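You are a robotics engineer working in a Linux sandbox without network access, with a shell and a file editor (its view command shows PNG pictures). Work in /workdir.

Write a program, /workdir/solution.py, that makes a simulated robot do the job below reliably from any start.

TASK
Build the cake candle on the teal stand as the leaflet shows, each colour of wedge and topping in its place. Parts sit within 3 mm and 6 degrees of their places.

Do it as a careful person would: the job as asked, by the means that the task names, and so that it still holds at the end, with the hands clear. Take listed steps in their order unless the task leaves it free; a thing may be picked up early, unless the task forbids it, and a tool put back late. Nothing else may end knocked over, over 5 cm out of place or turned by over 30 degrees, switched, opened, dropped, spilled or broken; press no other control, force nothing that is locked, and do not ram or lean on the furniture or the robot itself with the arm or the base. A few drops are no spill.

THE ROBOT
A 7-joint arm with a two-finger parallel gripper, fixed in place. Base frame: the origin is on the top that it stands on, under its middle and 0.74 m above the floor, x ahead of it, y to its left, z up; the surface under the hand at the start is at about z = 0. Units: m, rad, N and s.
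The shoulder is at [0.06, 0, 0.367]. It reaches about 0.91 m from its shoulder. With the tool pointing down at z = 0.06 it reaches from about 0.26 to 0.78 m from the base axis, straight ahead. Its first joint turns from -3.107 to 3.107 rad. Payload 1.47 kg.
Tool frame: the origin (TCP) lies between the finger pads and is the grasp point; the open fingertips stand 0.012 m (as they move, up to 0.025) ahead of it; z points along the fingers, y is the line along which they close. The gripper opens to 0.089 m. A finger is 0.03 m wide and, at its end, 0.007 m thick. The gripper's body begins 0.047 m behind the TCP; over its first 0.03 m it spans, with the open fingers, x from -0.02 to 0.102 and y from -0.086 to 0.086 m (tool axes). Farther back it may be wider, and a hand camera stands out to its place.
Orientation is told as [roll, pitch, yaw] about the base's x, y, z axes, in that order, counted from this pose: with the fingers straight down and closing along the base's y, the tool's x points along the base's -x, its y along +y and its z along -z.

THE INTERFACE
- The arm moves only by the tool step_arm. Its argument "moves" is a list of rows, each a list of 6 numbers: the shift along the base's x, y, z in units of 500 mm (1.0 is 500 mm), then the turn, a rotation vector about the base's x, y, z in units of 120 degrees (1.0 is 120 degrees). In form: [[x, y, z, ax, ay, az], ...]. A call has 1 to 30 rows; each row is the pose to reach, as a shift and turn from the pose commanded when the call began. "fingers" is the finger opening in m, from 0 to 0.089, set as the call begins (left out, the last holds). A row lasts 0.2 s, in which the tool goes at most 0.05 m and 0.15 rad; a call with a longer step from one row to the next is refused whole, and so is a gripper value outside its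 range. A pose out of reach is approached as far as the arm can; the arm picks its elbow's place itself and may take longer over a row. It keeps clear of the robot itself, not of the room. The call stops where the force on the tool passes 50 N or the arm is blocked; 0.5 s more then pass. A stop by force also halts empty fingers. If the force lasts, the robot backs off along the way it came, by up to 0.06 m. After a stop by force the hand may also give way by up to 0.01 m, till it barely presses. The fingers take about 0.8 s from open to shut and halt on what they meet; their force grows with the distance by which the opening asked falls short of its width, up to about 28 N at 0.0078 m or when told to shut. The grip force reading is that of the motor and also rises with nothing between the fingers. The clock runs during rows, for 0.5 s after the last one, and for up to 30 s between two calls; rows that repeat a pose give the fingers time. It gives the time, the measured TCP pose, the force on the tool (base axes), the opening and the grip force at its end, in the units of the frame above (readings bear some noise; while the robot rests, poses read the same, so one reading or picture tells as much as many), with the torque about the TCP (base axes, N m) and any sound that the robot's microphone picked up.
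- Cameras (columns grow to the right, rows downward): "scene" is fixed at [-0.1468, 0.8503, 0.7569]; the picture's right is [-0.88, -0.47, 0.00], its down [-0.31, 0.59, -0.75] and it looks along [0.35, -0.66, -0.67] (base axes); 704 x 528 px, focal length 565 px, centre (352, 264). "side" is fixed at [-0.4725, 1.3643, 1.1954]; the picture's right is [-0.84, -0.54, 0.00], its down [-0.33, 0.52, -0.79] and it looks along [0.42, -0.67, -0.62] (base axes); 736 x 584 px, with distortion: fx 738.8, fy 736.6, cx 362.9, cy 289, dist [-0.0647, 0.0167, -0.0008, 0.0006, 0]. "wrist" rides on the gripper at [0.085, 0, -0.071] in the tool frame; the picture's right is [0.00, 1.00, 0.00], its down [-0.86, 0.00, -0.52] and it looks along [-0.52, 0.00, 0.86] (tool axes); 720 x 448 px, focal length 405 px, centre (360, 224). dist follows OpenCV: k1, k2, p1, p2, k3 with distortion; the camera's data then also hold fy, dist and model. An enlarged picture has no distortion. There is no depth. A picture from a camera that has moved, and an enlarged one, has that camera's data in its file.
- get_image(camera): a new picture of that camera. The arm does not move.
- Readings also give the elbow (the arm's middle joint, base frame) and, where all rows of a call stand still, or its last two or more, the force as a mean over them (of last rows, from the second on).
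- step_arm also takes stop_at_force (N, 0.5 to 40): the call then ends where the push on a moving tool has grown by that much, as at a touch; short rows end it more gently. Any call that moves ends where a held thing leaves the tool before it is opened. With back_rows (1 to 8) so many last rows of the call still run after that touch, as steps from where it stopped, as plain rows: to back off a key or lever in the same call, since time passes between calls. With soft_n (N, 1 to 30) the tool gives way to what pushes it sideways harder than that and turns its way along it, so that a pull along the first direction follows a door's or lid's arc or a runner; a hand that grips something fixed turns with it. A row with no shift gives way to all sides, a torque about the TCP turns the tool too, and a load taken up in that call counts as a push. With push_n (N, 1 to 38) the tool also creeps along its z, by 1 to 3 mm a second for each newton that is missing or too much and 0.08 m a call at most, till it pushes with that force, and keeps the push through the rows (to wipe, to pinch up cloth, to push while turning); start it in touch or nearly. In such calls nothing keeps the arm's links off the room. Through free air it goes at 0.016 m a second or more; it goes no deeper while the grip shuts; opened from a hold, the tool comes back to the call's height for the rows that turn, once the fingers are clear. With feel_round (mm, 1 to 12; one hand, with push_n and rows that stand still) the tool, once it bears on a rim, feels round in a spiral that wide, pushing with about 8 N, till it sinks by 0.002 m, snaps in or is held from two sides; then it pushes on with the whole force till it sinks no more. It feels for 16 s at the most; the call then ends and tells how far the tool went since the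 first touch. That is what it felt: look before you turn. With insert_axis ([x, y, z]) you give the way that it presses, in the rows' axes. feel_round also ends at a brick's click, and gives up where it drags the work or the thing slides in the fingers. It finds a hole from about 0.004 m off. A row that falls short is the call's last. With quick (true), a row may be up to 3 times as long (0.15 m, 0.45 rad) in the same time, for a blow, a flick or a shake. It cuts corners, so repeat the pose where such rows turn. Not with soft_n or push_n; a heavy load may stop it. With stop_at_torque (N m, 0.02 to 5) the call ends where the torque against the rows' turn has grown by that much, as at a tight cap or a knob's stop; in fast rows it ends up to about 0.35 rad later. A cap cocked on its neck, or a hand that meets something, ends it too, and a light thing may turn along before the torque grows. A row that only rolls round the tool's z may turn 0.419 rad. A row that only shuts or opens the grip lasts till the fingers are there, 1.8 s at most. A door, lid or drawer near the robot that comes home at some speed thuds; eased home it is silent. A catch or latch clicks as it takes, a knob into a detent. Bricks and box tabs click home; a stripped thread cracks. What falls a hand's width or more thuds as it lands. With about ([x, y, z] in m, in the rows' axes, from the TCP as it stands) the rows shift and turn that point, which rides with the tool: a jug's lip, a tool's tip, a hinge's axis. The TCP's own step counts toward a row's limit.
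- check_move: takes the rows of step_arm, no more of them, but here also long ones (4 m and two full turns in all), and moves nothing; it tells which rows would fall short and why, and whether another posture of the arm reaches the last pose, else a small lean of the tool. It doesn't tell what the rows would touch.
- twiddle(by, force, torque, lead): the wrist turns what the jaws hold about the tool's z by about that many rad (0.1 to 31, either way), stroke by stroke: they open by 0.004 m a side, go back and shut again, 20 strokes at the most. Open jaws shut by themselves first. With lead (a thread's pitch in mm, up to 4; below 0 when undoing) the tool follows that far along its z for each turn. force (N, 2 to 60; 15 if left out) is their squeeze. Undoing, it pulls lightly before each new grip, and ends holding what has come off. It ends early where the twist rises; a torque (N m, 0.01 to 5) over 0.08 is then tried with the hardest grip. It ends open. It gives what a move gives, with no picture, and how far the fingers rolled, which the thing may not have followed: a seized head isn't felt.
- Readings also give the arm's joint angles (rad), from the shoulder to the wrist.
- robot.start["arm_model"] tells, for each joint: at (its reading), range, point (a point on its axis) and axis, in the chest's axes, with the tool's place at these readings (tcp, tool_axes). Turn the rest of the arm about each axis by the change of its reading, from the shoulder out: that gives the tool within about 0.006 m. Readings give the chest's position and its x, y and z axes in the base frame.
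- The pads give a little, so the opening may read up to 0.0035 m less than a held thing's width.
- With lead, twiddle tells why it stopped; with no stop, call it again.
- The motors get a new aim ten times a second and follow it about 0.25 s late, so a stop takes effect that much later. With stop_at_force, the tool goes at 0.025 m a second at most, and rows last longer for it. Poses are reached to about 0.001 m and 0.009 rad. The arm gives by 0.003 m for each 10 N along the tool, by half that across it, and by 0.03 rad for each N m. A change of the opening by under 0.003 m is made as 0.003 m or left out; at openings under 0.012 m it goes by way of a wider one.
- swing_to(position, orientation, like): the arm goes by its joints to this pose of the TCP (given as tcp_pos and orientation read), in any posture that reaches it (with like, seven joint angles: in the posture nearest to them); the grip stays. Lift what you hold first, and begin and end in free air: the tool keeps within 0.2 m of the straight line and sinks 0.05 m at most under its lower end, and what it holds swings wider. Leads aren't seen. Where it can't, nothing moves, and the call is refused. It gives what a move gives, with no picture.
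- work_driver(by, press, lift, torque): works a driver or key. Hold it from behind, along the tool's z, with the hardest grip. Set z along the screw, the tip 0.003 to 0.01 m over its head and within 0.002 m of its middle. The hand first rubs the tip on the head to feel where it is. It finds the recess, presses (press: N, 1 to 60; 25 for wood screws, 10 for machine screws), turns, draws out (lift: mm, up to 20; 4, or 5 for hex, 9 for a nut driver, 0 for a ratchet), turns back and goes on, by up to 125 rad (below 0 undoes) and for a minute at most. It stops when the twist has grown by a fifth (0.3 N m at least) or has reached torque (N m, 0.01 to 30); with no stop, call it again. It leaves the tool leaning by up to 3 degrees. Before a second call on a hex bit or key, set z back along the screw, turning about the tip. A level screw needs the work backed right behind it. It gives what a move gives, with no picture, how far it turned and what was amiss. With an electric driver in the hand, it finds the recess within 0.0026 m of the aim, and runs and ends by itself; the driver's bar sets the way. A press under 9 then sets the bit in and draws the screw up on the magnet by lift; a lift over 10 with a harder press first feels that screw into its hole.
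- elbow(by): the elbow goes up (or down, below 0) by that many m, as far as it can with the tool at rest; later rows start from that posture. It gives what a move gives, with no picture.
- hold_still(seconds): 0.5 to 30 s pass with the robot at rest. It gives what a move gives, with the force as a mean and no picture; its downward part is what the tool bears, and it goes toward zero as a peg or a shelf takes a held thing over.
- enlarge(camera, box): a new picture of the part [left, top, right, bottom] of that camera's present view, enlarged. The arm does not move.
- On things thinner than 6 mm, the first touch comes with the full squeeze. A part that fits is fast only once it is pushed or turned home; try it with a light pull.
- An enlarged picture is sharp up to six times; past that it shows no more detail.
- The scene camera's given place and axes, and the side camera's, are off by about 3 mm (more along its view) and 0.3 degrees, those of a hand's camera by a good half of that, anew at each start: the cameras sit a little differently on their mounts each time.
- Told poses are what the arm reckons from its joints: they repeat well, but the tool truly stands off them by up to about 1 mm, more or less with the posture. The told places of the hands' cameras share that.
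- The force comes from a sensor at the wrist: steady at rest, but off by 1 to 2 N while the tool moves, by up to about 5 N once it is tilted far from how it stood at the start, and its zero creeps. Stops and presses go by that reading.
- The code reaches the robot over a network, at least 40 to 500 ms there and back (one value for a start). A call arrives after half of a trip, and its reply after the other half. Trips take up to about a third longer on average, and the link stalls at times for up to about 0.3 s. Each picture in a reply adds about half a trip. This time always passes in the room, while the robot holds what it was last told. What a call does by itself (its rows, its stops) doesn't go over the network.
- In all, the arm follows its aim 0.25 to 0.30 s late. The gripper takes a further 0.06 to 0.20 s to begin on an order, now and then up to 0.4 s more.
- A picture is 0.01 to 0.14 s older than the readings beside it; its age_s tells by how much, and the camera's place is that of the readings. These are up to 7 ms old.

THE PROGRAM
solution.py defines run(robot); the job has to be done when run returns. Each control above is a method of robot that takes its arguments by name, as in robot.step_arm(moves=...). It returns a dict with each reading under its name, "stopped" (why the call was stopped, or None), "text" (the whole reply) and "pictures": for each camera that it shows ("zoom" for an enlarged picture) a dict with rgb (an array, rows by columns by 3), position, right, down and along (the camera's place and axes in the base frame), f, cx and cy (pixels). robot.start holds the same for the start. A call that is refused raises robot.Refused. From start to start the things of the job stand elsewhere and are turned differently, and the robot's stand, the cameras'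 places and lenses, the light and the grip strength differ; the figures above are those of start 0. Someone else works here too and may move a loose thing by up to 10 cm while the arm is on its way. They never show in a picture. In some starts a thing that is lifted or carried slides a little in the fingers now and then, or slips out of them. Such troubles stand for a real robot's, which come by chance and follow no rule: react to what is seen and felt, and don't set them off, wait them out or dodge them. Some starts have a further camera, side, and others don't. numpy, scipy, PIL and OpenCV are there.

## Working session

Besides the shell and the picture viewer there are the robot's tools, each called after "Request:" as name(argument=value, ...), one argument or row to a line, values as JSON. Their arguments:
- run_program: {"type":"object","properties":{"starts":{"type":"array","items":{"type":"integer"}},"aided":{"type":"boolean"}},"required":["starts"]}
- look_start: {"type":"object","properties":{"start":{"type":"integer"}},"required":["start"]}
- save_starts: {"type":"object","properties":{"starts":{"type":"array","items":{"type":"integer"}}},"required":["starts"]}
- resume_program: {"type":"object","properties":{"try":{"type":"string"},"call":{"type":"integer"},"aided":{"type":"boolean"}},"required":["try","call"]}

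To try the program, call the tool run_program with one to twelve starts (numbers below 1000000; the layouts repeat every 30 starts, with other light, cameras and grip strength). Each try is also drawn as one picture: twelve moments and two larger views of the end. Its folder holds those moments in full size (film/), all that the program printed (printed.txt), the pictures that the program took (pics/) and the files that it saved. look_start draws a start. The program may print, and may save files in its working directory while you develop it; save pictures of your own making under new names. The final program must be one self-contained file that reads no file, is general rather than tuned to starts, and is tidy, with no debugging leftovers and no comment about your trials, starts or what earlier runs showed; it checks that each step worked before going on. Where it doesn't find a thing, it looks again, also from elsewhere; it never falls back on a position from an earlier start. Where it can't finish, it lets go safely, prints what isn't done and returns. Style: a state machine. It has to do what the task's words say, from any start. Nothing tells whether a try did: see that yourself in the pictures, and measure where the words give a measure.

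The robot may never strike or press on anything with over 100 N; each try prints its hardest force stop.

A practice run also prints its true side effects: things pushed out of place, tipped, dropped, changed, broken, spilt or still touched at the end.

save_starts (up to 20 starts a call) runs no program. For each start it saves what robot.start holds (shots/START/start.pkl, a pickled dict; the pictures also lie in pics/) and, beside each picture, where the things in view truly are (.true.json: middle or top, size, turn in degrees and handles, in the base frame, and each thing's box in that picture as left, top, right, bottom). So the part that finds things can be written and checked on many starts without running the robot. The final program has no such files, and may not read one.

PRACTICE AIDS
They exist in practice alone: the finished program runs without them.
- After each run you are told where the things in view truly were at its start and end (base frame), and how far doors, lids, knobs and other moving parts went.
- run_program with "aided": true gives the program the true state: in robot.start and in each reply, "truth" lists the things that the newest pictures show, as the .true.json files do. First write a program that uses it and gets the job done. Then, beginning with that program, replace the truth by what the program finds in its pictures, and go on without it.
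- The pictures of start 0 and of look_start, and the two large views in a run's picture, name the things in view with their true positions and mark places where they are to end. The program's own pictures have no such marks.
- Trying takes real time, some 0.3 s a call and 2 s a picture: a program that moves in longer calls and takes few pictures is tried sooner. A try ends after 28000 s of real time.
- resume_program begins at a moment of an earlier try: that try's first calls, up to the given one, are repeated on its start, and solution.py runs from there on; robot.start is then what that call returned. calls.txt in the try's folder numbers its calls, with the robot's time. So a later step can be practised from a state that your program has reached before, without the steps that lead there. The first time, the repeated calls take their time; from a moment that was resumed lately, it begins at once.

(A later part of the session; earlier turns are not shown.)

```bash
cd /workdir && cat src/m4*.py src/m5*.py
```

```text
# ---------------------------------------------------------------- finding things

ON_TABLE = freedom((5 * MM * EX, 5 * MM * EY), (0.1 * EZ,))
UNEVEN = freedom((MM * EZ,), (0.12 * EX, 0.12 * EY))
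BARE = ("wood", "rack")


def square(reach, step):
    return grid(span(reach, step), span(reach, step), [0])


def colour_share(views, points, colours):
    """In how many views each point has one of the colours, and in how many it is in sight."""
    hits = sights = 0
    for view in views:
        pixels = view.project(points)
        shown = view.shows(pixels)
        hits, sights = hits + shown * view.pick(view.mask(*colours), pixels), sights + shown
    return hits.astype(int), sights


def best_views(views, point, count=4):
    showing = [view for view in views if view.shows(view.project(point))]
    return sorted(showing, key=lambda view: norm(view.eye - point))[:count]


def spots(kind, views, known, base):
    """Middles of patches of a kind's colour and about its size, on the table or on a base,
    apart from known things."""
    painted = np.vstack(kind.painted)
    height, half = painted[:, 2].mean(), np.ptp(painted[:, :2], axis=0).min() / 2
    if base:
        height, known = height + base.deck, [t for t in known if t.kind.colour == kind.colour]
    found = []
    for view in views:
        mask = view.mask(kind.colour) & ~view.paint(known, 1)
        contours = cv2.findContours(mask, cv2.RETR_EXTERNAL, cv2.CHAIN_APPROX_SIMPLE)[0]
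        cv2.drawContours(mask, contours, -1, 1, -1)
        inner = cv2.GaussianBlur(cv2.distanceTransform(mask, cv2.DIST_L2, 5), (0, 0), 1.5)
        rows, columns = np.nonzero((inner >= cv2.dilate(inner, np.ones((9, 9)))) & (inner > 1.5))
        points = view.on_level(np.c_[columns, rows], height)
        size = (inner[rows, columns] + 1) * view.depth(points) / view.focal / half
        within = base.covers(points, 8 * MM) if base else norm(points[:, :2]) < 1.1
        found += [(abs(s - 1), p) for s, p in zip(size[within], points[within]) if 0.4 < s < 1.5]
    kept = []
    for _, point in sorted(found, key=lambda entry: entry[0]):
        if all(norm(point - other) > 0.7 * half for other in kept):
            kept.append(point)
    return kept


def base_under(things, point):
    """The highest of the things on which something at a point may lie; None for the table."""
    return max((t for t in things if t.deck and t.deck < point[2] and t.covers(point, 3 * MM)),
               key=lambda thing: thing.deck, default=None)


def rest_frames(kind, spot, base):
    """The ways a thing may stand or lie at a spot, on the table or on a base."""
    yaws = np.arange(0, 360 / kind.turns, 10) * DEG if kind.turns else [0]
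    rotations = [turn(yaw * EZ) for yaw in yaws]
    if kind.family == "topping":
        rotations += [turn(yaw * EZ) @ turn(rest) for rest in kind.rests for yaw in circle(16)]
    frames = [kind.resting(spot, rotation, base.deck if base else 0) for rotation in rotations]
    for socket in base.sockets if base and kind.waist else ():
        if norm((socket - spot)[:2]) < 22 * MM:
            frames = [kind.nested(socket, np.eye(3)), *frames] + [
                kind.nested(socket, turn(yaw * EZ) @ turn(tilt))
                for tilt in tilts(25, 47, 70, 95) for yaw in circle(12)]
    return frames


def beside(things, spot):
    """The things that are near enough to a spot, or high enough, to hide it."""
    return [t for t in things
            if norm((t.middle - spot)[:2]) < t.kind.radius + 3 * t.middle[2] + 0.05]


def locate(kind, spot, views, others, reach, base=None, guesses=()):
    """The thing near a spot that fits the views best, above all the first, and its score."""
    others = beside(others, spot)
    frames = [*guesses, *rest_frames(kind, spot, base)]
    thing = Thing(kind, best_match(kind, frames, views, others, square(reach, reach / 6))[0])
    motions = ON_TABLE
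    if base and (kind.family == "wedge" or not thing.upright):
        motions = np.hstack([ON_TABLE, UNEVEN * (0.4 if thing.upright else 1)])
    refine([thing], views, others, motions)
    return thing, agreement(*match(kind, thing.frame, views, others))[0]


def stands_on_table(kind, spot, views):
    """Whether there is bare table round a spot, as there isn't round a printed figure."""
    ring = spot * (1, 1, 0) + np.array([(kind.radius + 12 * MM) * heading(a) for a in circle(24)])
    hits, sights = colour_share(views, ring, BARE)
    return hits.sum() > 0.3 * sights.sum()


def find(kind, views, known, count, bases=()):
    """The likeliest few things of a kind on the table or the bases, apart from known ones."""
    found = []
    for base in (None, *bases):
        for spot in spots(kind, views, known, base):
            near = best_views(views, spot)
            if not near or not (base or stands_on_table(kind, spot, views)) or any(
                    norm(thing.middle - spot) < kind.radius / 2 for _, thing in found):
                continue
            thing, score = locate(kind, spot, near, known, max(10 * MM, kind.radius / 3), base)
            if score > 0.5 and not any(other.holds(thing.middle) for other in known):
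                found.append((score, thing))
    kept = []
    for _, thing in sorted(found, key=lambda entry: -entry[0]):
        if all(norm(np.cross(unit(thing.middle - views[0].eye), other.middle - thing.middle))
               > 0.6 * kind.radius for other in kept):
            kept.append(thing)
    return kept[:count]


def find_leaflet(views, stand):
    """The leaflet behind the stand: paper along its margins, bare table before its foot."""
    left, top_left, right, top_right = LEAFLET_FACE + np.array(
        [(8, 4, 8), (8, 0, 0), (-8, 4, 8), (-8, 0, 0)]) * MM
    paper = np.vstack([np.linspace(left, right, 12), np.linspace(left, top_left, 7)[1:5],
                       np.linspace(right, top_right, 7)[1:5]])
    table = np.vstack([grid(span(200, 50), [-10], [0]),
                       grid([-245, -222, 222, 245], [5, 25], [0])]) * MM

    def best(frames):
        shares = []
        for points, colours in ((paper, ("white",)), (table, BARE)):
            hits, sights = colour_share(views, place(frames, points), colours)
            shares.append(np.where(sights > 0, hits / np.maximum(sights, 1), 0.5).mean(1))
        scores = shares[0] * shares[1]
        return frames[scores.argmax()], scores.max()

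    turned = np.array([flat_pose(*stand.middle[:2], 0, yaw) for yaw in circle(90)])
    shifts = np.array([pose(s) for s in grid(span(0.14, 0.02), np.arange(0.1, 0.34, 0.012), [0])])
    frame = best((turned[:, None] @ shifts).reshape(-1, 4, 4))[0]
    frame, score = best(frame @ np.array([flat_pose(x, y, 0, yaw) for x, y, yaw in grid(
        span(0.02, 0.004), span(0.012, 0.003), span(4 * DEG, DEG))]))
    if score < 0.7:
        return None
    leaflet = Thing(LEAFLET, frame)
    for _ in range(3):
        refine([leaflet], views, (), ON_TABLE)
    return leaflet


def find_rack(views, known):
    """The wooden bar with holes that lies among the parts."""
    ticks = span(1.0, 5 * MM)
    cells = grid(ticks, ticks, [RACK_HOLES[0, 2]])
    hits, sights = colour_share(views, cells, ("rack",))
    patches, count = ndimage.label(ndimage.binary_opening(
        (hits > 0.5 * sights).reshape(len(ticks), -1), np.ones((3, 3))))
    found = []
    for number in range(1, count + 1):
        patch = cells[patches.ravel() == number]
        if len(patch) < 150:
            continue
        middle = patch.mean(0)
        along = np.linalg.svd(patch - middle, full_matrices=False)[2][0]
        frames = [flat_pose(*middle[:2], 0, bearing(along) + d) for d in span(2 * DEG, DEG)]
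        shifts = grid(span(0.06, 0.003), span(0.006, 0.003), [0]) @ frames[2][:3, :3].T
        near = best_views(views, middle)
        frame, score = best_match(RACK, frames, near, known, shifts, slack=4 * MM)
        rack = Thing(RACK, frame)
        found.append((score * refine([rack], near, known, ON_TABLE), rack))
    score, rack = max(found, key=lambda entry: entry[0], default=(0, None))
    return rack if score > 0.3 else None


def rib_bearing(stand, views):
    """The direction of one of the stand's six ribs, which show as dark lines."""
    angles = circle(720)
    polar = grid(angles, np.arange(32, 68) * MM)
    points = stand.frame[:3, 3] + np.c_[polar[:, 1] * np.cos(polar[:, 0]),
                                        polar[:, 1] * np.sin(polar[:, 0]),
                                        np.full(len(polar), STAND_FLOOR + MM)]
    wave = 0
    for view in views:
        pixels = view.project(points)
        light = np.log(view.pick(view.rgb, pixels)[:, 1] + 4.0).reshape(len(angles), -1)
        whole = view.shows(pixels).reshape(len(angles), -1).all(1)
        light = np.median(light, 1)
        dark = np.maximum(ndimage.median_filter(light, 41, mode="wrap") - light, 0) * whole
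        sixths = (dark.reshape(6, -1) * np.exp(6j * angles[:120])).sum(1)
        pairs = unit(np.c_[sixths.real, sixths.imag]) @ (1, 1j) * np.sqrt(
            np.minimum(abs(sixths), np.roll(abs(sixths), 3)))
        wave += pairs.sum() / view.depth(stand.middle) ** 2
    return np.angle(wave) / 6


class Clutter:
    """The table, and the space over it that looks taken up by things outside the kit."""

    def __init__(self):
        ticks = span(0.96, 12 * MM)
        self.shape = (len(ticks), len(ticks))
        self.cells = grid(ticks, ticks, [0])
        heights = np.r_[20:140:12, 140:300:20] * MM
        self.points = self.cells[:, None] + heights[:, None] * EZ
        self.hits, self.sights = np.zeros((2, len(self.cells)))
        self.taken, self.clear = np.zeros((2, *self.points.shape[:2]), bool)
        self.bare = np.zeros((0, 3))
        self.sides = np.array([[0, 0, 1.0]])

    def over_table(self, points, margin):
        return outside(self.sides, points) < -margin

    def find_table(self, view, things):
        hits, sights = colour_share([view], self.cells, ("wood",))
        self.hits += hits
        self.sights += sights * (view.pick(view.paint(things, 2), view.project(self.cells)) == 0)
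        patches, count = ndimage.label(ndimage.binary_opening(
            (self.hits > 0.6 * self.sights).reshape(self.shape), np.ones((4, 4))))
        if count:
            sizes = np.bincount(patches.ravel())
            sizes[0] = 0
            self.bare = self.cells[sizes[patches.ravel()] > 0.2 * sizes.max()]
            self.sides = footprint(self.bare)

    def carve(self, view, low, tall):
        """Take in a view, given the known things that one can and can't see over."""
        blind = view.paint(tall, 6) | view.shielded
        strange = 1 - (view.paint(low, 5) | view.mask("wood") | blind)
        strange = cv2.dilate(cv2.morphologyEx(strange, cv2.MORPH_OPEN, np.ones((7, 7))),
                             np.ones((7, 7)))
        rows, levels = np.nonzero(~self.clear & self.over_table(self.cells, 0)[:, None])
        pixels = view.project(self.points[rows, levels])
        seen = view.frames(pixels) & (view.depth(self.points[rows, levels]) > 0.06)
        odd = view.pick(strange, pixels) > 0
        self.clear[rows, levels] = seen & ~odd & (view.pick(blind, pixels) == 0)
        rows, levels, pixels = rows[seen & odd], levels[seen & odd], pixels[seen & odd]
        self.taken[rows, levels] |= self.over_table(view.on_level(pixels, 0), 0.015)

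    def foreign(self, things):
        """Points that fill the clutter, which stands on the table and not on known things."""
        filled = self.taken & ~self.clear
        filled[:, 3:] = False
        for level in range(1, filled.shape[1]):
            filled[:, level] |= filled[:, level - 1] & ~self.clear[:, level]
        points = self.points[filled]
        points = points[self.over_table(points, 0.015)]
        for thing in things:
            points = points[outside(footprint(place(thing.frame, thing.kind.corners)), points)
                            > 15 * MM]
        return points


# ---------------------------------------------------------------- keeping clear

BASE_AXIS = np.array([0.06, 0, 0])
ROOMY = 15 * MM
TIGHTEST = 0.3 * MM
RAISED_POSTURE = np.array([0, -0.25, 0, 2.05, 0, 1.35, 0])

# Balls that fill one finger, from the middle of its tip's inner edge, and the hand's body,
# from the TCP: places in millimetres and a radius.  The body's have a margin built in.
FINGER_BALLS = (
    (np.vstack([grid(span(12, 4), [3.7], [-4.3, -8]),
                grid([-12, 12], [3.7], np.arange(-12, -37, -4))]), 3.7),
    (grid([-3, 3], [7.3], np.arange(-15, -40, -6)), 6.5))
BODY_BALLS = (
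    (np.vstack([grid([4], [-30, -10, 10, 30], [-69]), [(92, 0, -82), (62, 0, -100)],
                grid([-36], [-12, 12], [-96])]), 25),
    (grid([0], [-17, 17], [-100, -125, -150]), 41),
    (grid([0], [0], [-175, -205, -235]), 55))


def hand_balls(openings):
    """Groups of balls that fill the hand at each opening, in the tool's frame."""
    openings = np.asarray(openings, float)[:, None, None]
    pad = openings / 2 * EY + fingertip(openings) * EZ
    knuckle = (42 * MM + 0.36 * openings) * EY - (38 * MM + 0.08 * openings) * EZ
    heel = pad + 9 * MM * EY - 42 * MM * EZ
    links = np.concatenate([heel, (2 * heel + knuckle) / 3, (heel + 2 * knuckle) / 3, knuckle,
                            knuckle - 16 * MM * EZ, knuckle - 32 * MM * EZ], 1)
    one_side = [(pad + places * MM, radius * MM) for places, radius in FINGER_BALLS]
    groups = [(np.concatenate([places, places * (1, -1, 1)], 1), radius)
              for places, radius in one_side + [(links, 13 * MM)]]
    return groups + [(places * MM, radius * MM) for places, radius in BODY_BALLS]


class Obstacles:
    """How much room the hand, the arm and a carried part have among the things."""

    def __init__(self, kinematics, things, foreign, sides, floor, shunned):
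        """The hand has to stay within the sides of a footprint and over a floor."""
        self.kinematics, self.things, self.shunned = kinematics, things, shunned
        self.sides, self.floor = sides, floor
        self.tree = KDTree(np.vstack([place(t.frame, t.kind.cloud) for t in things] + [foreign]),
                           balanced_tree=False, compact_nodes=False)

    def gaps(self, centres, radius):
        gaps = self.tree.query(centres, eps=0.02, distance_upper_bound=radius + ROOMY)[0] - radius
        lowest = centres[..., 2].min(-1) - radius - self.floor
        return np.minimum.reduce([gaps.min(-1), lowest + np.clip(lowest - MM, -MM, 3 * MM),
                                  -outside(self.sides, centres).max(-1) - radius,
                                  np.full(len(centres), ROOMY)])

    def hand_room(self, tools, openings):
        return np.min([self.gaps(tools[:, None, :3, 3] + places @ np.swapaxes(
            tools[:, :3, :3], 1, 2), radius) for places, radius in hand_balls(
                np.broadcast_to(openings, len(tools)))], 0)

    def arm_room(self, joints):
        points = self.kinematics.forward(joints)[1]
        shares = np.linspace(0, 1, 7)[:, None]
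        forearm = points[:, None, 3] * (1 - shares) + points[:, None, 5] * shares
        return self.gaps(np.concatenate([forearm, points[:, None, 6]], 1), 70 * MM)

    def visit(self, tools, ways, openings):
        """Room for going straight from the end of each way to its pose, at the narrow and
        the wide opening there; and the postures at the ways' ends."""
        room = self.hand_room(tools, openings[0])
        for tool in self.shunned:
            room[(norm(tools[:, :3, 3] - tool[:3, 3]) < 20 * MM)
                 & (np.sum(tools[:, :3, :3] * tool[:3, :3], (1, 2)) > 2.9)] = -1
        joints = np.zeros((len(tools), 7))
        for share in (0, 0.1, 0.25, 0.45, 0.7, 1):
            fit = np.flatnonzero(room > TIGHTEST)
            if not len(fit):
                break
            poses = shifted(tools[fit], share * ways[fit])
            room[fit] = np.minimum(room[fit], self.hand_room(poses, openings[1][fit]))
            if share in (0, 1):
                joints[fit], good = self.kinematics.solve(poses, joints[fit] if share else None)
                room[fit] = np.where(good, np.minimum(room[fit], self.arm_room(joints[fit])), -1)
        return room, joints

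    def swing_is_clear(self, start, end, opening, load):
        """Whether the arm can go by its joints between two postures."""
        steps = int(np.abs(end - start).max() / 0.03) + 5
        joints = np.linspace(start, end, steps)
        tools = self.kinematics.forward(joints)[0]
        room = np.minimum(self.hand_room(tools, opening), self.arm_room(joints))
        if load is not None:
            room = np.minimum(room, self.gaps(place(tools, load), 0))
        places = tools[:, :3, 3]
        needed = np.minimum(room[0] + 0.03 * norm(places - places[0]),
                            room[-1] + 0.03 * norm(places - places[-1])) - 3 * MM
        sinks = places[:, 2].min() < min(places[0, 2], places[-1, 2]) - 0.04
        return not sinks and np.all(room >= np.minimum(needed, 12 * MM))

    def retreats(self, joints):
        """Postures that take the hand farther and farther up and away from a posture."""
        tool = self.kinematics.forward(joints[None])[0]
        lifted, good = self.kinematics.solve(
            np.vstack([shifted(tool, height * EZ) for height in (0.05, 0.12)]), [joints] * 2)
        ways = [[], *([stop] for stop in lifted[good])]
        for share in (0.3, 0.6, 1):
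            raised = joints + share * (RAISED_POSTURE - joints) * (0, 1, 1, 1, 1, 1, 0)
            ways += [[raised], [*lifted[good][-1:], raised]]
        return ways

    def route(self, start, end, opening, load):
        """Postures by which the arm gets to a posture, rising no more than it must."""
        @functools.cache
        def clear(first, second):
            return self.swing_is_clear(np.array(first), np.array(second), opening, load)

        ways = itertools.product(enumerate(self.retreats(start)), enumerate(self.retreats(end)))
        for (_, out), (_, back) in sorted(ways, key=lambda way: way[0][0] + way[1][0]):
            legs = list(itertools.pairwise([start, *out, *back[::-1], end]))
            if all(clear(tuple(a), tuple(b)) for a, b in legs):
                return [stop for a, b in legs for stop in np.linspace(
                    a, b, int(np.max(np.abs(b - a) / (1.1, 1, 1, 1, 1.6, 1.6, 7))) + 2)[1:]]
        return None


def crowding(room):
    """The cost of working with so little room."""
    return np.where(room > TIGHTEST, (np.maximum(6 * MM - room, 0) / (3 * MM)) ** 2, np.inf)


def effort(joints, present):
    """The cost of a posture: far to go, or near the ends of the wrist's range."""
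    return (0.1 * norm(joints - present) + 0.3 * np.maximum(np.abs(joints[:, 4]) - 1.2, 0)
            + 2 * np.maximum(np.abs(joints[:, 6]) - 2.6, 0))


# ---------------------------------------------------------------- planning a transfer

PICK_HOVER = 65 * MM
RELEASE_GAP = 9 * MM


@dataclass
class Goal:
    """Where a part may be let go, from how high above, at what cost, and how far it then drops."""
    frame: np.ndarray
    hover: float
    cost: float = 0.0
    drop: float = 0.0


@dataclass
class Transfer:
    """How to take a part: the tool's frame in the part's, and the way out from there."""
    grasp: np.ndarray
    width: float
    opening: float
    way: np.ndarray
    joints: np.ndarray
    goal: Goal
    cost: float


def pinches(part):
    """Where two flat pads can hold a part: middle and axis in its frame, width and cost."""
    kind, up = part.kind, part.frame[2, :3]
    level = [unit(np.cross(up, np.cross(heading(a), up))) for a in circle(24)]
    if kind.family == "wedge":
        found = [((0.25, 0, 30), EX, 48, 0), ((0.25, 0, 35.5), EX, 48, 0.7)]
        for side in (1, -1):
            found.append(((2.2, -8 * side, 28), heading(119.5 * side * DEG), 57.4, 1))
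        if not part.upright:
            found = [((0.25, 0, 20), EX, 48, 0), ((5, 0, 20), EZ, 40, 0)]
    elif kind.family == "flower":
        found = [((0, 0, 7), heading(a), 35, 0) for a in circle(12)[:6]]
    else:
        height, width = kind.waist or (60 if part.upright else 40, 42)
        axes = level[:12] if part.upright else [unit(np.cross(up, EZ))]
        if kind.name == "blueberry" and not part.upright:
            axes = [turn(a * up) @ axes[0] for a in span(75 * DEG, 15 * DEG)]
        found = [((0, 0, height), axis, width, 2 * abs(axis[2])) for axis in axes]
    return [(np.array(middle) * MM, way * axis, width * MM, cost)
            for middle, axis, width, cost in found if abs(axis @ up) < 0.5 for way in (1, -1)]


def grasps(part):
    """Ways to hold a part: tool frames in the part's frame, widths and costs."""
    depths = {"wedge": ((10, 0), (4.5, 0.6)), "candle": ((10, 0),), "flower": ((4, 0),),
              "topping": ((7.5, 0), (6, 0.2), (4.5, 0.9))}[part.kind.family]
    leans = np.array([0, 10, 20, 32, 45, 60]) * DEG
    options = [(way * lean, across * MM, depth * MM,
                cost + (lean / (30 * DEG)) ** 2 + 0.6 * (across / 6) ** 2)
               for lean in leans for way in ((1, -1) if lean else (1,))
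               for across in (0, -5, 5, -10, 10) for depth, cost in depths]
    lean, across, depth, costs = np.array(options).T
    found = []
    for middle, axis, width, cost in pinches(part):
        down = unit(np.cross(axis, np.cross(axis, part.frame[2, :3])))
        frames = np.tile(np.eye(4), (len(options), 1, 1))
        frames[:, :3, :3] = np.c_[np.cross(axis, down), axis, down] @ turn(lean[:, None] * EY)
        frames[:, :3, 3] = (middle - across[:, None] * frames[:, :3, 0]
                            - (fingertip(width) - depth)[:, None] * frames[:, :3, 2])
        corners = place(np.linalg.inv(frames), part.kind.corners)
        on_pad = (np.abs(corners[..., 0]) < 16 * MM) & (corners[..., 2] < fingertip(width))
        fits = ~np.any(on_pad & (np.abs(corners[..., 1]) > width / 2 + MM)
                       | (corners[..., 2] < -42 * MM), 1)
        found.append((frames[fits], np.full(fits.sum(), width), costs[fits] + cost))
    return [np.concatenate(column) for column in zip(*found)] if found else [np.zeros(0)] * 3


def distinct(rows):
    """The first of each group of like rows, and each row's group."""
    _, firsts, groups = np.unique(np.round(rows, 4) + 0.0, axis=0, return_index=True,
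                                  return_inverse=True)
    return firsts, groups.ravel()


def pick_costs(obstacles, part, tools, widths, present):
    """For tool poses on a part: the cost, opening, way out and posture of the best visit."""
    best = (np.full(len(tools), np.inf), np.zeros(len(tools)), np.zeros((len(tools), 3)),
            np.zeros((len(tools), 7)))
    corners = place(part.frame, part.kind.corners)
    overhangs = [t for t in obstacles.things if t.kind.family in ("stand", "robot")
                 and KDTree(t.kind.cloud[::5, :2]).query(
                     place(np.linalg.inv(t.frame), part.middle)[:2])[0] < 0.08]
    for slanted, gap, extra in ((0, 16, 0), (0, 7, 1), (1, 16, 0.5), (1, 7, 1.5)):
        rows = np.flatnonzero(best[0] > extra + 0.5)
        if slanted and corners[:, 2].min() > 3 * MM or not len(rows):
            continue
        ways = PICK_HOVER * (-tools[rows, :3, 2] if slanted else np.tile(EZ, (len(rows), 1)))
        openings = widths[rows] + gap * MM
        room, joints = obstacles.visit(tools[rows], ways, (widths[rows], openings))
        costs = extra + crowding(room) + effort(joints, present)
        firsts, groups = distinct(ways)
        swept = corners + np.multiply.outer(ways[firsts], (0.12, 0.2, 0.3, 0.45, 0.7, 1)
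                                            ).swapaxes(1, 2)[:, :, None]
        caught = np.any([t.holds(swept).any((1, 2)) for t in overhangs]
                        + [np.zeros(len(firsts), bool)], 0)
        better = (costs < best[0][rows]) & ~caught[groups]
        for column, values in zip(best, (costs, openings, ways, joints)):
            column[rows[better]] = values[better]
    return best


def set_down_costs(obstacles, tools, hovers, widths, known):
    """The cost of visiting tool poses at goals; `known` keeps the ones worked out so far."""
    keys = [row.tobytes() for row in np.round(
        np.c_[tools[:, :3].reshape(-1, 12), hovers, widths], 4) + 0.0]
    rows = np.array(list({key: k for k, key in enumerate(keys) if key not in known}.values()))
    if len(rows):
        room, joints = obstacles.visit(tools[rows], hovers[rows, None] * EZ,
                                       (widths[rows], widths[rows] + RELEASE_GAP))
        known.update(zip([keys[k] for k in rows], crowding(room) + effort(joints, joints)))
    return np.array([known[key] for key in keys])


def plan_transfer(obstacles, part, goals, present):
    """The cheapest way to take a part and set it down at one of the goals, or None."""
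    frames, widths, costs = grasps(part)
    if not len(frames) or not goals:
        return None
    goal_frames = np.array([goal.frame for goal in goals])
    goal_costs, hovers = np.array([(goal.cost, goal.hover) for goal in goals]).T
    leans = np.arccos(np.clip(-frames[:, :3, 2] @ goal_frames[:, 2, :3].T, -1, 1))
    floors = np.where(leans < 88 * DEG, costs[:, None] + goal_costs + (leans / (45 * DEG)) ** 2,
                      np.inf)
    order = np.argsort(floors.min(1), kind="stable")[:np.isfinite(floors.min(1)).sum()]
    best, least, known = None, np.inf, {}
    for rows in (order[chunk] for chunk in chunks(len(order), 120)):
        if 1.5 * floors[rows[0]].min() + 0.8 > least:
            break
        picks, openings, ways, joints = pick_costs(obstacles, part, part.frame @ frames[rows],
                                                   widths[rows], present)
        sums = floors[rows] + picks[:, None]
        pairs = np.argsort(sums, None)[:min(np.isfinite(sums).sum(), 3000)]
        for chunk in chunks(len(pairs), 300):
            pick, goal = np.unravel_index(pairs[chunk], sums.shape)
            if sums[pick[0], goal[0]] + 0.3 > least:
                break
            totals = sums[pick, goal] + set_down_costs(
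                obstacles, goal_frames[goal] @ frames[rows[pick]], hovers[goal],
                widths[rows[pick]], known)
            k = totals.argmin()
            if totals[k] < least:
                least = totals[k]
                best = Transfer(frames[rows[pick[k]]], widths[rows[pick[k]]], openings[pick[k]],
                                ways[pick[k]], joints[pick[k]], goals[goal[k]], least)
    return best


def camera_tools(targets, directions, distance, rolls=12):
    """Tool poses that show each target above the fingers, from each direction."""
    tools = []
    for target, direction in itertools.product(targets, directions):
        across = unit(np.cross(direction, EX + 0.01 * EY))
        camera = pose(target + distance * direction,
                      np.c_[across, np.cross(across, direction), -direction])
        tools += [camera @ pose(rotation=turn(roll * EZ) @ turn(-7 * DEG * EX))
                  for roll in circle(rolls)]
    return np.array(tools) @ np.linalg.inv(CAMERA)


def coverage(tools, points, things):
    """For each tool pose and point: how well its camera shows the point, from 0 to 1."""
    cameras = tools @ CAMERA
    right, down, depth = np.moveaxis(place(np.linalg.inv(cameras), points), -1, 0)
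    firsts, groups = distinct(cameras[:, :3, 3])
    hidden = np.array([screened(eye, things, points) for eye in cameras[firsts, :3, 3]])
    inside = (np.abs(right) < 0.8 * depth) & (down > -0.5 * depth) & (down < 0.35 * depth)
    return (inside & ~hidden[groups]) / (1 + (np.hypot(depth, right) / 0.7) ** 6)


def leaning(lean, bearings):
    """Directions that lean so far from straight up."""
    return [np.cos(lean) * EZ + np.sin(lean) * heading(b) for b in bearings]
```

```bash
cd /workdir && cat src/m6*.py src/m7*.py
```

```text
# ---------------------------------------------------------------- what is where

HOVERS = {"wedge": 60 * MM, "candle": 60 * MM, "topping": 45 * MM, "flower": 45 * MM}
SETTLED = freedom((1.5 * MM * EX, 1.5 * MM * EY), (0.03 * EZ,))


@dataclass(eq=False)
class Part(Thing):
    """A part of the kit, with the views that show it where it is now."""
    views: list = field(default_factory=list)
    tries: int = 0
    looks: int = 0

    def remember(self, view):
        """Keep the nearest views, one from each direction."""
        kept = []
        for other in best_views([view] + self.views, self.middle, 9):
            if all(self.parallax(other, each) > 15 * DEG for each in kept):
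                kept.append(other)
        self.views = kept[:4]

    def parallax(self, first, second):
        return np.arccos(min(unit(first.eye - self.middle) @ unit(second.eye - self.middle), 1))

    def close_views(self):
        return [view for view in self.views if norm(view.eye - self.middle) < 0.26]

    @property
    def sure(self):
        """Whether it has been seen well enough to tell how it lies."""
        if self.kind.family != "topping":
            return True
        views = self.views if self.upright else self.close_views()
        return bool(self.close_views()) and any(
            self.parallax(*pair) > 35 * DEG for pair in itertools.combinations(views, 2))


@dataclass(eq=False)
class Slot:
    """A place in the cake: on the stand, or on the part in the slot that carries it."""
    step: int
    kind: Kind
    frame: np.ndarray
    carrier: "Slot" = None
    part: Part = None
    tries: int = 0


def leaflet_slots():
    """The cake as the leaflet shows it, with the stand's -y towards the reader."""
    slots = []
    sectors = 2 * [("pink", "strawberry"), ("brown", "cream swirl"), ("yellow", "blueberry")]
    for k, (colour, topping) in enumerate(sectors):
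        frame = flat_pose(0, 0, STAND_FLOOR, (60 * k - 90) * DEG) @ pose(WEDGE_RADIUS * EX)
        wedge = Slot(2 + k // 3, KINDS[colour + " wedge"], frame)
        slots += [wedge, Slot(5, KINDS[topping], pose(WEDGE_HOLE - PEG_LENGTH * EZ), wedge)]
    candle = Slot(4, KINDS["candle"], pose(STAND_FLOOR * EZ))
    return slots + [candle, Slot(6, KINDS["flower"], pose(CANDLE_SEAT * EZ), candle)]


class Scene:
    """What the robot believes to be where."""

    def __init__(self):
        self.robot = Thing(ROBOT, np.eye(4))
        self.stand = self.leaflet = self.rack = None
        self.parts = []
        self.slots = leaflet_slots()
        self.clutter = Clutter()
        cells = square(0.88, 0.04) + BASE_AXIS + 10 * MM * EZ
        self.cells = cells[(norm(cells - BASE_AXIS) < 0.9) & (cells[:, 0] > -0.15)]
        self.sightings = np.zeros(len(self.cells))

    def fixtures(self):
        return [t for t in (self.robot, self.leaflet, self.stand, self.rack) if t]

    def things(self, without=None):
        return [t for t in self.fixtures() + self.parts if t is not without]

    def seated(self):
        return [slot.part for slot in self.slots if slot.part]

    def loose(self, kind=None):
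        return [p for p in self.parts if p not in self.seated() and kind in (None, p.kind)]

    def lacking(self, kind):
        return kind.count - sum(part.kind is kind for part in self.parts)

    def seat(self, slot):
        """Where the part of a slot belongs."""
        return (slot.carrier.part if slot.carrier else self.stand).frame @ slot.frame

    def misfit(self, slot, part):
        """How far a part is shifted and turned from a slot."""
        seat = part.kind.twin(self.seat(slot), part.frame)
        return norm(part.middle - place(seat, part.kind.middle)), angle_between(seat, part.frame)

    def bounds(self, visited):
        """The sides within which there is no wall: round the table as far as it has been seen
        and where the hand has been, open towards the reader."""
        sides = footprint(np.vstack([self.clutter.bare, ROBOT.corners, visited]))
        if not self.leaflet:
            return sides
        back, foot = self.leaflet.frame[:2, 1], self.leaflet.frame[:2, 3]
        return np.vstack([sides[sides[:, :2] @ back > -0.8],
                          np.r_[back, -back @ foot - WALL_BEHIND_LEAFLET]])

    # -- taking in pictures

    def map_table(self, view):
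        self.clutter.find_table(view, self.things())
        self.sightings += coverage(view.tool[None], self.cells, self.fixtures())[0]

    def carve(self, views):
        tall = [t for t in (self.robot, self.leaflet) if t]
        for view in views:
            self.clutter.carve(view, [t for t in self.things() if t not in tall], tall)

    def find_fixtures(self, views):
        if not self.stand:
            self.stand = next(iter(find(STAND, views, [self.robot], 1)), None)
        if self.stand:
            self.leaflet = find_leaflet(views, self.stand) or self.leaflet

    def discover(self, views):
        """Look in views for the parts whose places aren't known."""
        for kind in KINDS.values():
            if self.lacking(kind):
                for thing in find(kind, views, self.things(), self.lacking(kind)):
                    self.parts.append(Part(kind, thing.frame, best_views(views, thing.middle)))
                    D("found", self.parts[-1])  #D

    def presence(self, thing, view):
        """True or False where a view tells whether a thing is still in its place, else None."""
        if view.depth(thing.middle) > 0.6 or not view.frames(view.project(thing.middle), -60):
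            return None
        sights, scores = match(thing.kind, thing.frame, [view],
                               beside(self.things(thing), thing.middle), square(3 * MM, 1.5 * MM))
        best = np.argmax(sights * scores)
        if sights[best, 0] > 0.3 and scores[best, 0] > 0.55:
            return True
        return False if sights.min() > 0.6 and scores.max() < 0.3 else None

    def observe(self, view, held=None):
        """Keep up with loose parts that have been moved, and with the clutter."""
        for part in self.loose():
            there = part is held or self.presence(part, view)
            if there is False:
                D("gone", part)  #D
                self.forget(part)
            elif there is None:
                self.follow(part, view)
            elif part is not held:
                part.remember(view)
        self.discover([view])
        self.map_table(view)
        self.carve([view])

    def follow(self, part, view):
        """Move a part that is out of sight to where a stray one like it shows close by."""
        if self.lacking(part.kind) or view.depth(part.middle) > 0.4:
            return
        for thing in find(part.kind, [view], self.things(), 1):
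            if norm(thing.middle - part.middle) < 0.11:
                D("moved", part, thing)  #D
                part.frame, part.views = thing.frame, [view]

    def forget(self, part):
        """Give up a part's place; the table round it is then worth seeing again."""
        self.parts.remove(part)
        self.sightings *= 1 - np.exp(-(norm(self.cells - part.middle) / 0.25) ** 4)

    def relocate(self, part, view):
        """Fit a loose part anew with a close view; tells whether it is still there."""
        others = self.things(part)
        part.remember(view)
        for views in ([view, *(v for v in part.views if v is not view)], [view]):
            thing, score = locate(part.kind, part.middle, views, others, 9 * MM,
                                  max(part.level, 0), [part.frame])
            D("relocate", len(views), round(score, 2), thing)  #D
            if score > 0.5 and agreement(*match(part.kind, thing.frame, [view],
                                                beside(others, thing.middle)))[0] > 0.45:
                part.frame, part.views = part.kind.twin(thing.frame, part.frame), views
                return True
        self.forget(part)
        return False

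    def move_stand(self, frame):
        """Move the stand and all that is on it."""
        motion = frame @ np.linalg.inv(self.stand.frame)
        for thing in [self.stand] + self.seated():
            thing.frame = motion @ thing.frame

    def fit_cake(self, view):
        """Fit the stand with its wedges as they show from where the hand is now."""
        self.move_stand(shifted(self.stand.frame, -self.stand.frame[2, 3] * EZ))
        body = [self.stand] + [part for part in self.seated() if part.kind.family == "wedge"]
        copies = [Thing(thing.kind, thing.frame) for thing in body]
        others = beside([t for t in self.things() if t not in body], self.stand.middle)
        quality = refine(copies, [view], others, freedom((MM * EX, MM * EY, 0.2 * MM * EZ)))
        D("cake", round(quality, 2), (copies[0].middle - self.stand.middle) / MM, copies[0])  #D
        self.move_stand(copies[0].frame)

    def refind_stand(self, view):
        """Find the stand and its turn near its last place; tells whether it is there."""
        frame, score = best_match(STAND, [self.stand.frame], [view], (), square(0.12, 3 * MM),
                                  slack=2.5 * MM)
        D("refind", round(score, 2), (frame - self.stand.frame)[:3, 3] / MM)  #D
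        if score < 0.4:
            return False
        self.move_stand(frame)
        self.fit_cake(view)
        wedges = [slot.part for slot in self.slots if slot.part and slot.kind.family == "wedge"]
        if wedges:
            frames = [self.stand.frame @ flat_pose(0, 0, 0, a) for a in span(80 * DEG, DEG)]
            local = [np.linalg.inv(self.stand.frame) @ wedge.frame for wedge in wedges]
            scores = np.array([sum(agreement(*match(wedge.kind, frame @ seat, [view]))[0]
                                   for wedge, seat in zip(wedges, local)) for frame in frames])
            self.move_stand(frames[int(np.median(np.flatnonzero(scores > scores.max() - 0.05)))])
        else:
            facing = yaw_of(self.leaflet.frame)
            yaw = facing + wrap(rib_bearing(self.stand, [view]) - facing, 60 * DEG)
            self.stand.frame = flat_pose(*self.stand.frame[:3, 3], yaw)
        return True

    def fit_seated(self, part, views):
        quality = refine([part], views, beside(self.things(part), part.middle), SETTLED)
        D("seated", round(quality, 2), part)  #D

    # -- where a part can go

    def slot_goals(self, slot):
        drops = (0, 2.5 * MM) if slot.kind.family == "topping" else (0,)
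        return [Goal(self.seat(slot) @ flat_pose(0, 0, drop, spin), HOVERS[slot.kind.family],
                     drop / (1.2 * MM), drop)
                for spin in circle(slot.kind.turns or 24) for drop in drops]

    def free_spots(self, part, count=6):
        """Spots of bare table with much room round them, within easy reach."""
        cells = self.clutter.bare[self.clutter.over_table(self.clutter.bare, 0.08)]
        others = self.things(part)
        filled = np.vstack([place(t.frame, t.kind.cloud[::4]) for t in others]
                           + [self.clutter.foreign(others)])
        room = KDTree(filled[:, :2]).query(cells[:, :2])[0]
        behind = (cells - self.leaflet.frame[:3, 3]) @ self.leaflet.frame[:3, 1]
        merit = (np.minimum(room, 0.12) - 0.05 * norm(cells - self.stand.middle)
                 - 0.5 * np.maximum(np.abs(norm(cells - BASE_AXIS) - 0.47) - 0.1, 0))
        merit[(room < part.kind.radius + 15 * MM) | (behind > 0)] = -np.inf
        spots = []
        while len(spots) < count and np.isfinite(merit).any():
            spots.append((cells[merit.argmax()], 30 * (0.12 - merit.max())))
            merit[norm(cells - spots[-1][0]) < 0.07] = -np.inf
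        return spots

    def table_goals(self, part, rotation, cost=0.0, drop=0.0):
        """Goals on free table for a part that is turned so, with any yaw."""
        return [Goal(part.kind.resting(spot, turn(yaw * EZ) @ rotation, drop),
                     HOVERS[part.kind.family], cost + crowded, drop)
                for spot, crowded in self.free_spots(part) for yaw in circle(12)]

    def staging_goals(self, part):
        """Goals short of the cake, from which a part is easier to take there."""
        return self.table_goals(part, part.frame[:3, :3])


# ---------------------------------------------------------------- the state machine

class State(enum.Enum):
    SURVEY = enum.auto()     # find the stand, the leaflet and the parts
    ALIGN = enum.auto()      # measure where the stand is and how it is turned
    CHOOSE = enum.auto()     # pick the next part and plan its transfer
    INSPECT = enum.auto()    # look at it from another side to tell how it lies
    SEARCH = enum.auto()     # look for a part that is missing
    APPROACH = enum.auto()   # go over the part and look at it again
    GRIP = enum.auto()       # take it and lift it
    CARRY = enum.auto()      # bring it over its goal, measure both
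    SET_DOWN = enum.auto()   # lower it till it touches
    RELEASE = enum.auto()    # let go and rise
    CHECK = enum.auto()      # see where it has ended
    RETIRE = enum.auto()     # take the hand away and report
    DONE = enum.auto()


TRIES_PER_SLOT = 9
MOST_SEARCHES = 24
LOOKING_HEIGHT = 0.38
TOUCH = 4.0


class Job:
    """Each state is the method of its name, which returns the next state."""

    def __init__(self, robot):
        self.robot = robot
        self.arm = Arm(robot)
        self.kinematics = Kinematics(robot.start)
        self.scene = Scene()
        self.mount = np.eye(4)
        self.shunned = []       # tool poses that the arm failed to reach
        self.bumps = np.zeros((0, 3))       # where the hand has met something unseen
        self.first_reach = np.vstack([place(self.arm.tool, places.reshape(-1, 3))
                                      for places, _ in hand_balls([FULLY_OPEN])])
        self.searches = 0
        self.slot = None        # the slot that the present transfer fills, if it fills one
        self.part = None
        self.transfer = None
        self.held = None        # the part's frame in the tool's, while it is held
        self.landings = 0

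    def run(self):
        state = State.SURVEY
        while state is not State.DONE:
            D("--", state.name)  #D
            state = getattr(self, state.name.lower())()

    # -- moving and looking

    def obstacles(self, without=None):
        scene = self.scene
        return Obstacles(self.kinematics, scene.things(without),
                         np.vstack([scene.clutter.foreign(scene.things()), self.bumps]),
                         scene.bounds(self.first_reach), 0 if scene.leaflet else 0.28,
                         self.shunned)

    def travel(self, goal):
        """Go round the obstacles to a tool pose; tells whether the tool got there."""
        joints, good = self.kinematics.solve(goal[None])
        carrying = self.held is not None
        load = place(self.held, self.part.kind.cloud[::6]) if carrying else None
        route = good[0] and self.obstacles(self.part if carrying else None).route(
            self.arm.joints, joints[0], self.arm.opening, load)
        if not route:
            D("no route", good)  #D
            return False
        stops = [*self.kinematics.forward(np.array(route))[0][:-1], goal]
        for stop, posture in zip(stops, route):
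            before, joints = self.arm.aim, self.arm.joints
            if not self.arm.swing(stop, posture):
                if self.arm.bumped:
                    ahead = shifted(self.arm.tool, 0.02 * unit((stop - before)[:3, 3]))
                    self.bumps = np.vstack([self.bumps, place(ahead, BODY_BALLS[0][0] * MM),
                                            ahead[:3, 3]])
                    self.arm.swing(before, joints)
                return False
        return True

    def look(self):
        picture = self.robot.get_image(camera="wrist")["pictures"]["wrist"]
        return View(picture, self.mount, self.arm.tool, self.arm.opening)

    def look_from(self, tools, costs):
        """A view from the cheapest of the tool poses that the arm can get to, or None."""
        obstacles = self.obstacles()
        joints, good = self.kinematics.solve(tools)
        room = np.minimum(obstacles.hand_room(tools, self.arm.opening), obstacles.arm_room(joints))
        usable = np.flatnonzero(good & (room > 12 * MM) & np.isfinite(costs))
        for k in usable[np.argsort((costs + effort(joints, self.arm.joints))[usable])][:8]:
            if self.travel(tools[k]):
                return self.look()
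        return None

    def look_over(self, centre, directions, distance):
        """A view of as much as may be of the table that has been seen least round a centre."""
        scene = self.scene
        wanted = np.exp(-(norm(scene.cells - centre) / 0.55) ** 4) * 0.3 ** scene.sightings
        if scene.leaflet:
            ahead = place(np.linalg.inv(scene.leaflet.frame), scene.cells)[:, 1]
            wanted *= ahead < WALL_BEHIND_LEAFLET
        wanted *= ~screened(centre + 5 * EZ, scene.fixtures(), scene.cells) + 0.0
        targets = np.unique(np.round(scene.cells[np.argsort(-wanted)[:300]] / 0.12), axis=0) * 0.12
        tools = camera_tools(targets, directions, distance, 8)
        tools = tools[norm((tools[:, :3, 3] - centre)[:, :2]) < 0.55]
        gains = coverage(tools, scene.cells, scene.fixtures()) @ wanted
        return self.look_from(tools, 6 - 6 * gains / max(gains.max(), 1e-9))

    def look_at(self, thing, distance, lean, apart=()):
        """A view of a thing from about so far aslant, unlike the given views."""
        directions = [EZ] + [d for slant in (15, 30, 45) for d in leaning(slant * DEG, circle(12))]
        tools = camera_tools([thing.middle], directions, distance)
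        rays = unit((tools @ CAMERA)[:, :3, 3] - thing.middle)
        costs = ((np.arccos(np.minimum(rays[:, 2], 1)) - lean) / (20 * DEG)) ** 2
        for view in apart:
            costs += 3 * np.maximum(rays @ unit(view.eye - thing.middle), 0) ** 3
        shown = coverage(tools, place(thing.frame, thing.kind.corners[::3]),
                         [t for t in self.scene.things(thing) if t not in self.scene.seated()])
        return self.look_from(tools, costs + 6 * (1 - shown.mean(1)))

    def holding(self):
        return abs(self.arm.opening - self.transfer.width) < 4.5 * MM

    def hover(self):
        """The tool's pose over the part that it is to take."""
        return shifted(self.part.frame @ self.transfer.grasp, self.transfer.way)

    # -- the states

    def survey(self):
        scene, arm = self.scene, self.arm
        arm.slide(shifted(arm.aim, max(LOOKING_HEIGHT - arm.aim[2, 3], 0) * EZ))
        start, views, gauges = arm.aim[:3, 3] * (1, 1, 0), [self.look()], []
        scene.map_table(views[0])
        while len(views) < (7 if scene.leaflet else 16):
            view = self.look_over(scene.stand.middle if scene.stand else start,
                                  [EZ] + leaning(20 * DEG, circle(6)), 0.52)
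            if not view:
                break
            views.append(view)
            if not gauges:
                for opening in (0.048, 0.02):
                    arm.fingers(opening)
                    gauges.append(self.look())
                arm.fingers(FULLY_OPEN)
            self.mount = calibrate(views + gauges)
            scene.find_fixtures(views)
            scene.map_table(view)
            D("survey", view.eye, scene.stand, scene.leaflet)  #D
        if not scene.leaflet:
            print("The stand and the leaflet were not found.")
            return State.RETIRE
        scene.rack = find_rack(views, scene.things())
        scene.discover(views)
        scene.carve(views)
        return State.ALIGN

    def align(self):
        views = []
        for distance in (0.3, 0.42, 0.5):
            view = self.look_at(self.scene.stand, distance, 0, views)
            if view and self.scene.refind_stand(view):
                self.scene.observe(view)
                return State.CHOOSE
            views += [view] if view else []
        print("The stand is not to be seen any more.")
        return State.RETIRE

    def choose(self):
        scene = self.scene
        unfilled = [slot for slot in scene.slots if not slot.part]
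        if not unfilled:
            return State.RETIRE
        step = min(slot.step for slot in unfilled)
        slots = [s for s in unfilled if s.step == step and s.tries < TRIES_PER_SLOT]
        pairs = [(slot, part) for slot in slots for part in scene.loose(slot.kind)]
        if not pairs:
            return State.SEARCH if slots else State.RETIRE
        slot, self.part = min(pairs, key=lambda pair: (pair[1].tries // 2, not pair[1].upright))
        if not self.part.sure and self.part.looks < 4:
            return State.INSPECT
        slot.tries += 1
        self.part.tries += 1
        obstacles = self.obstacles(self.part)
        self.slot = slot
        self.transfer = plan_transfer(obstacles, self.part, scene.slot_goals(slot),
                                      self.arm.joints)
        if not self.transfer or self.transfer.cost > 11:
            self.slot = None
            self.transfer = plan_transfer(obstacles, self.part, scene.staging_goals(self.part),
                                          self.arm.joints)
        D("plan", self.part, self.slot and scene.slots.index(slot), self.transfer)  #D
        return State.APPROACH if self.transfer else State.CHOOSE

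    def inspect(self):
        part = self.part
        part.looks += 1
        self.arm.fingers(FULLY_OPEN)
        view = self.look_at(part, 0.18, 35 * DEG, part.close_views() or part.views[:1])
        if view:
            self.scene.relocate(part, view)
            self.scene.observe(view)
        return State.CHOOSE

    def search(self):
        scene = self.scene
        self.searches += 1
        if self.searches > MOST_SEARCHES:
            return State.RETIRE
        self.arm.fingers(FULLY_OPEN)
        slant = (20, 40)[self.searches % 2] * DEG
        view = self.look_over(scene.stand.middle, [EZ] + leaning(slant, circle(6)), 0.4)
        if view:
            scene.observe(view)
        return State.CHOOSE

    def approach(self):
        scene, part, transfer = self.scene, self.part, self.transfer
        self.arm.fingers(transfer.opening)
        if not self.travel(self.hover()):
            self.shunned.append(part.frame @ transfer.grasp)
            return State.CHOOSE
        view = self.look()
        there = scene.relocate(part, view)
        scene.observe(view)
        if not there or part not in scene.parts:
            return State.CHOOSE
        near = (norm((self.hover() - self.arm.aim)[:3, 3]) < 10 * MM
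                and angle_between(self.hover(), self.arm.aim) < 12 * DEG)
        room = self.obstacles(part).visit(
            (part.frame @ transfer.grasp)[None], transfer.way[None],
            np.array([[transfer.width], [transfer.opening]]))[0][0]
        D("near", near, "room", room / MM)  #D
        return State.GRIP if near and room > TIGHTEST else State.CHOOSE

    def grip(self):
        arm, part, transfer = self.arm, self.part, self.transfer
        tool = part.frame @ transfer.grasp
        arm.slide(self.hover())
        if arm.lower(tool, transfer.way, TOUCH + 1) > 2 * MM:
            self.shunned.append(tool)
            arm.slide(shifted(arm.aim, transfer.way))
            return State.CHOOSE
        arm.fingers(0)
        D("grip", arm.opening / MM, transfer.width / MM, (arm.tool - tool)[:3, 3] / MM)  #D
        if not self.holding():
            arm.fingers(max(transfer.opening, arm.opening + RELEASE_GAP))
            arm.slide(shifted(arm.aim, transfer.way))
            part.views = []
            return State.CHOOSE
        self.held = np.linalg.inv(arm.tool) @ part.frame
        self.held[1, 3] = np.linalg.inv(transfer.grasp)[1, 3]
        self.landings = 0
        arm.slide(shifted(arm.aim, transfer.way))
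        return State.CARRY

    def lose_part(self):
        """The part has left the fingers."""
        print("The", self.part.kind.name, "slipped out of the fingers.")
        self.part.frame = shifted(self.arm.tool, -self.arm.tool[2, 3] * EZ) @ self.held
        self.scene.forget(self.part)
        self.held = None
        return State.SEARCH

    def landing(self):
        """The tool's pose that puts the held part at its goal."""
        goal = self.transfer.goal
        frame = shifted(self.scene.seat(self.slot), goal.drop * EZ) if self.slot else goal.frame
        return self.part.kind.twin(frame, goal.frame) @ np.linalg.inv(self.held)

    def measure_held(self, view):
        """Fit the part between the fingers, where it may have slid."""
        part, tool = self.part, view.tool
        x, y, z = tool[:3, :3].T
        part.frame = tool @ self.held
        score = agreement(*match(part.kind, part.frame, [view], view.fingers, held=True))[0]
        D("held", round(score, 2), part)  #D

    def carry(self):
        scene, slot = self.scene, self.slot
        above = shifted(self.landing(), self.transfer.goal.hover * EZ)
        arrived = self.holding() and self.travel(above)
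        if not self.holding():
            return self.lose_part()
        if not arrived:
            self.shunned.append(self.landing())
            print("No way to the goal.")
            return State.RETIRE
        view = self.look()
        self.measure_held(view)
        scene.observe(view, self.part)
        if slot:
            scene.fit_cake(view)
        return State.SET_DOWN

    def set_down(self):
        arm, goal = self.arm, self.transfer.goal
        landing = self.landing()
        arm.slide(shifted(landing, goal.hover * EZ))
        short = arm.lower(landing, goal.hover * EZ, TOUCH, 0 if goal.drop else 1.5 * MM)
        D("short", short / MM, (arm.tool - landing)[:3, 3] / MM)  #D
        if not self.holding():
            return self.lose_part()
        self.landings += 1
        if short > 3 * MM and self.landings < 3:
            arm.slide(shifted(landing, goal.hover * EZ), 0.05)
            return State.CARRY
        return State.RELEASE

    def release(self):
        arm, part, goal = self.arm, self.part, self.transfer.goal
        part.frame = shifted(self.landing() @ self.held, -goal.drop * EZ)
        part.views = []
        self.held = None
        arm.fingers(self.transfer.width + RELEASE_GAP)
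        arm.slide(shifted(arm.aim, goal.hover * EZ), 0.06)
        return State.CHECK

    def check(self):
        scene, slot, part = self.scene, self.slot, self.part
        view = self.look()
        if not slot:
            scene.relocate(part, view)
        else:
            scene.fit_cake(view)
            slot.part = part
            part.frame = part.kind.twin(part.frame, scene.seat(slot))
            scene.fit_seated(part, [view])
            shift, angle = scene.misfit(slot, part)
            D("misfit", shift / MM, angle / DEG, scene.presence(part, view))  #D
        scene.observe(view)
        return State.CHOOSE

    def retire(self):
        arm = self.arm
        if self.scene.stand:
            self.look_at(self.scene.stand, 0.35, 0)
        for slot in self.scene.slots:
            if not slot.part:
                print(f"Not done: a {slot.kind.name} of step {slot.step} is not in its place.")
        return State.DONE


def run(robot):
    Job(robot).run()
```

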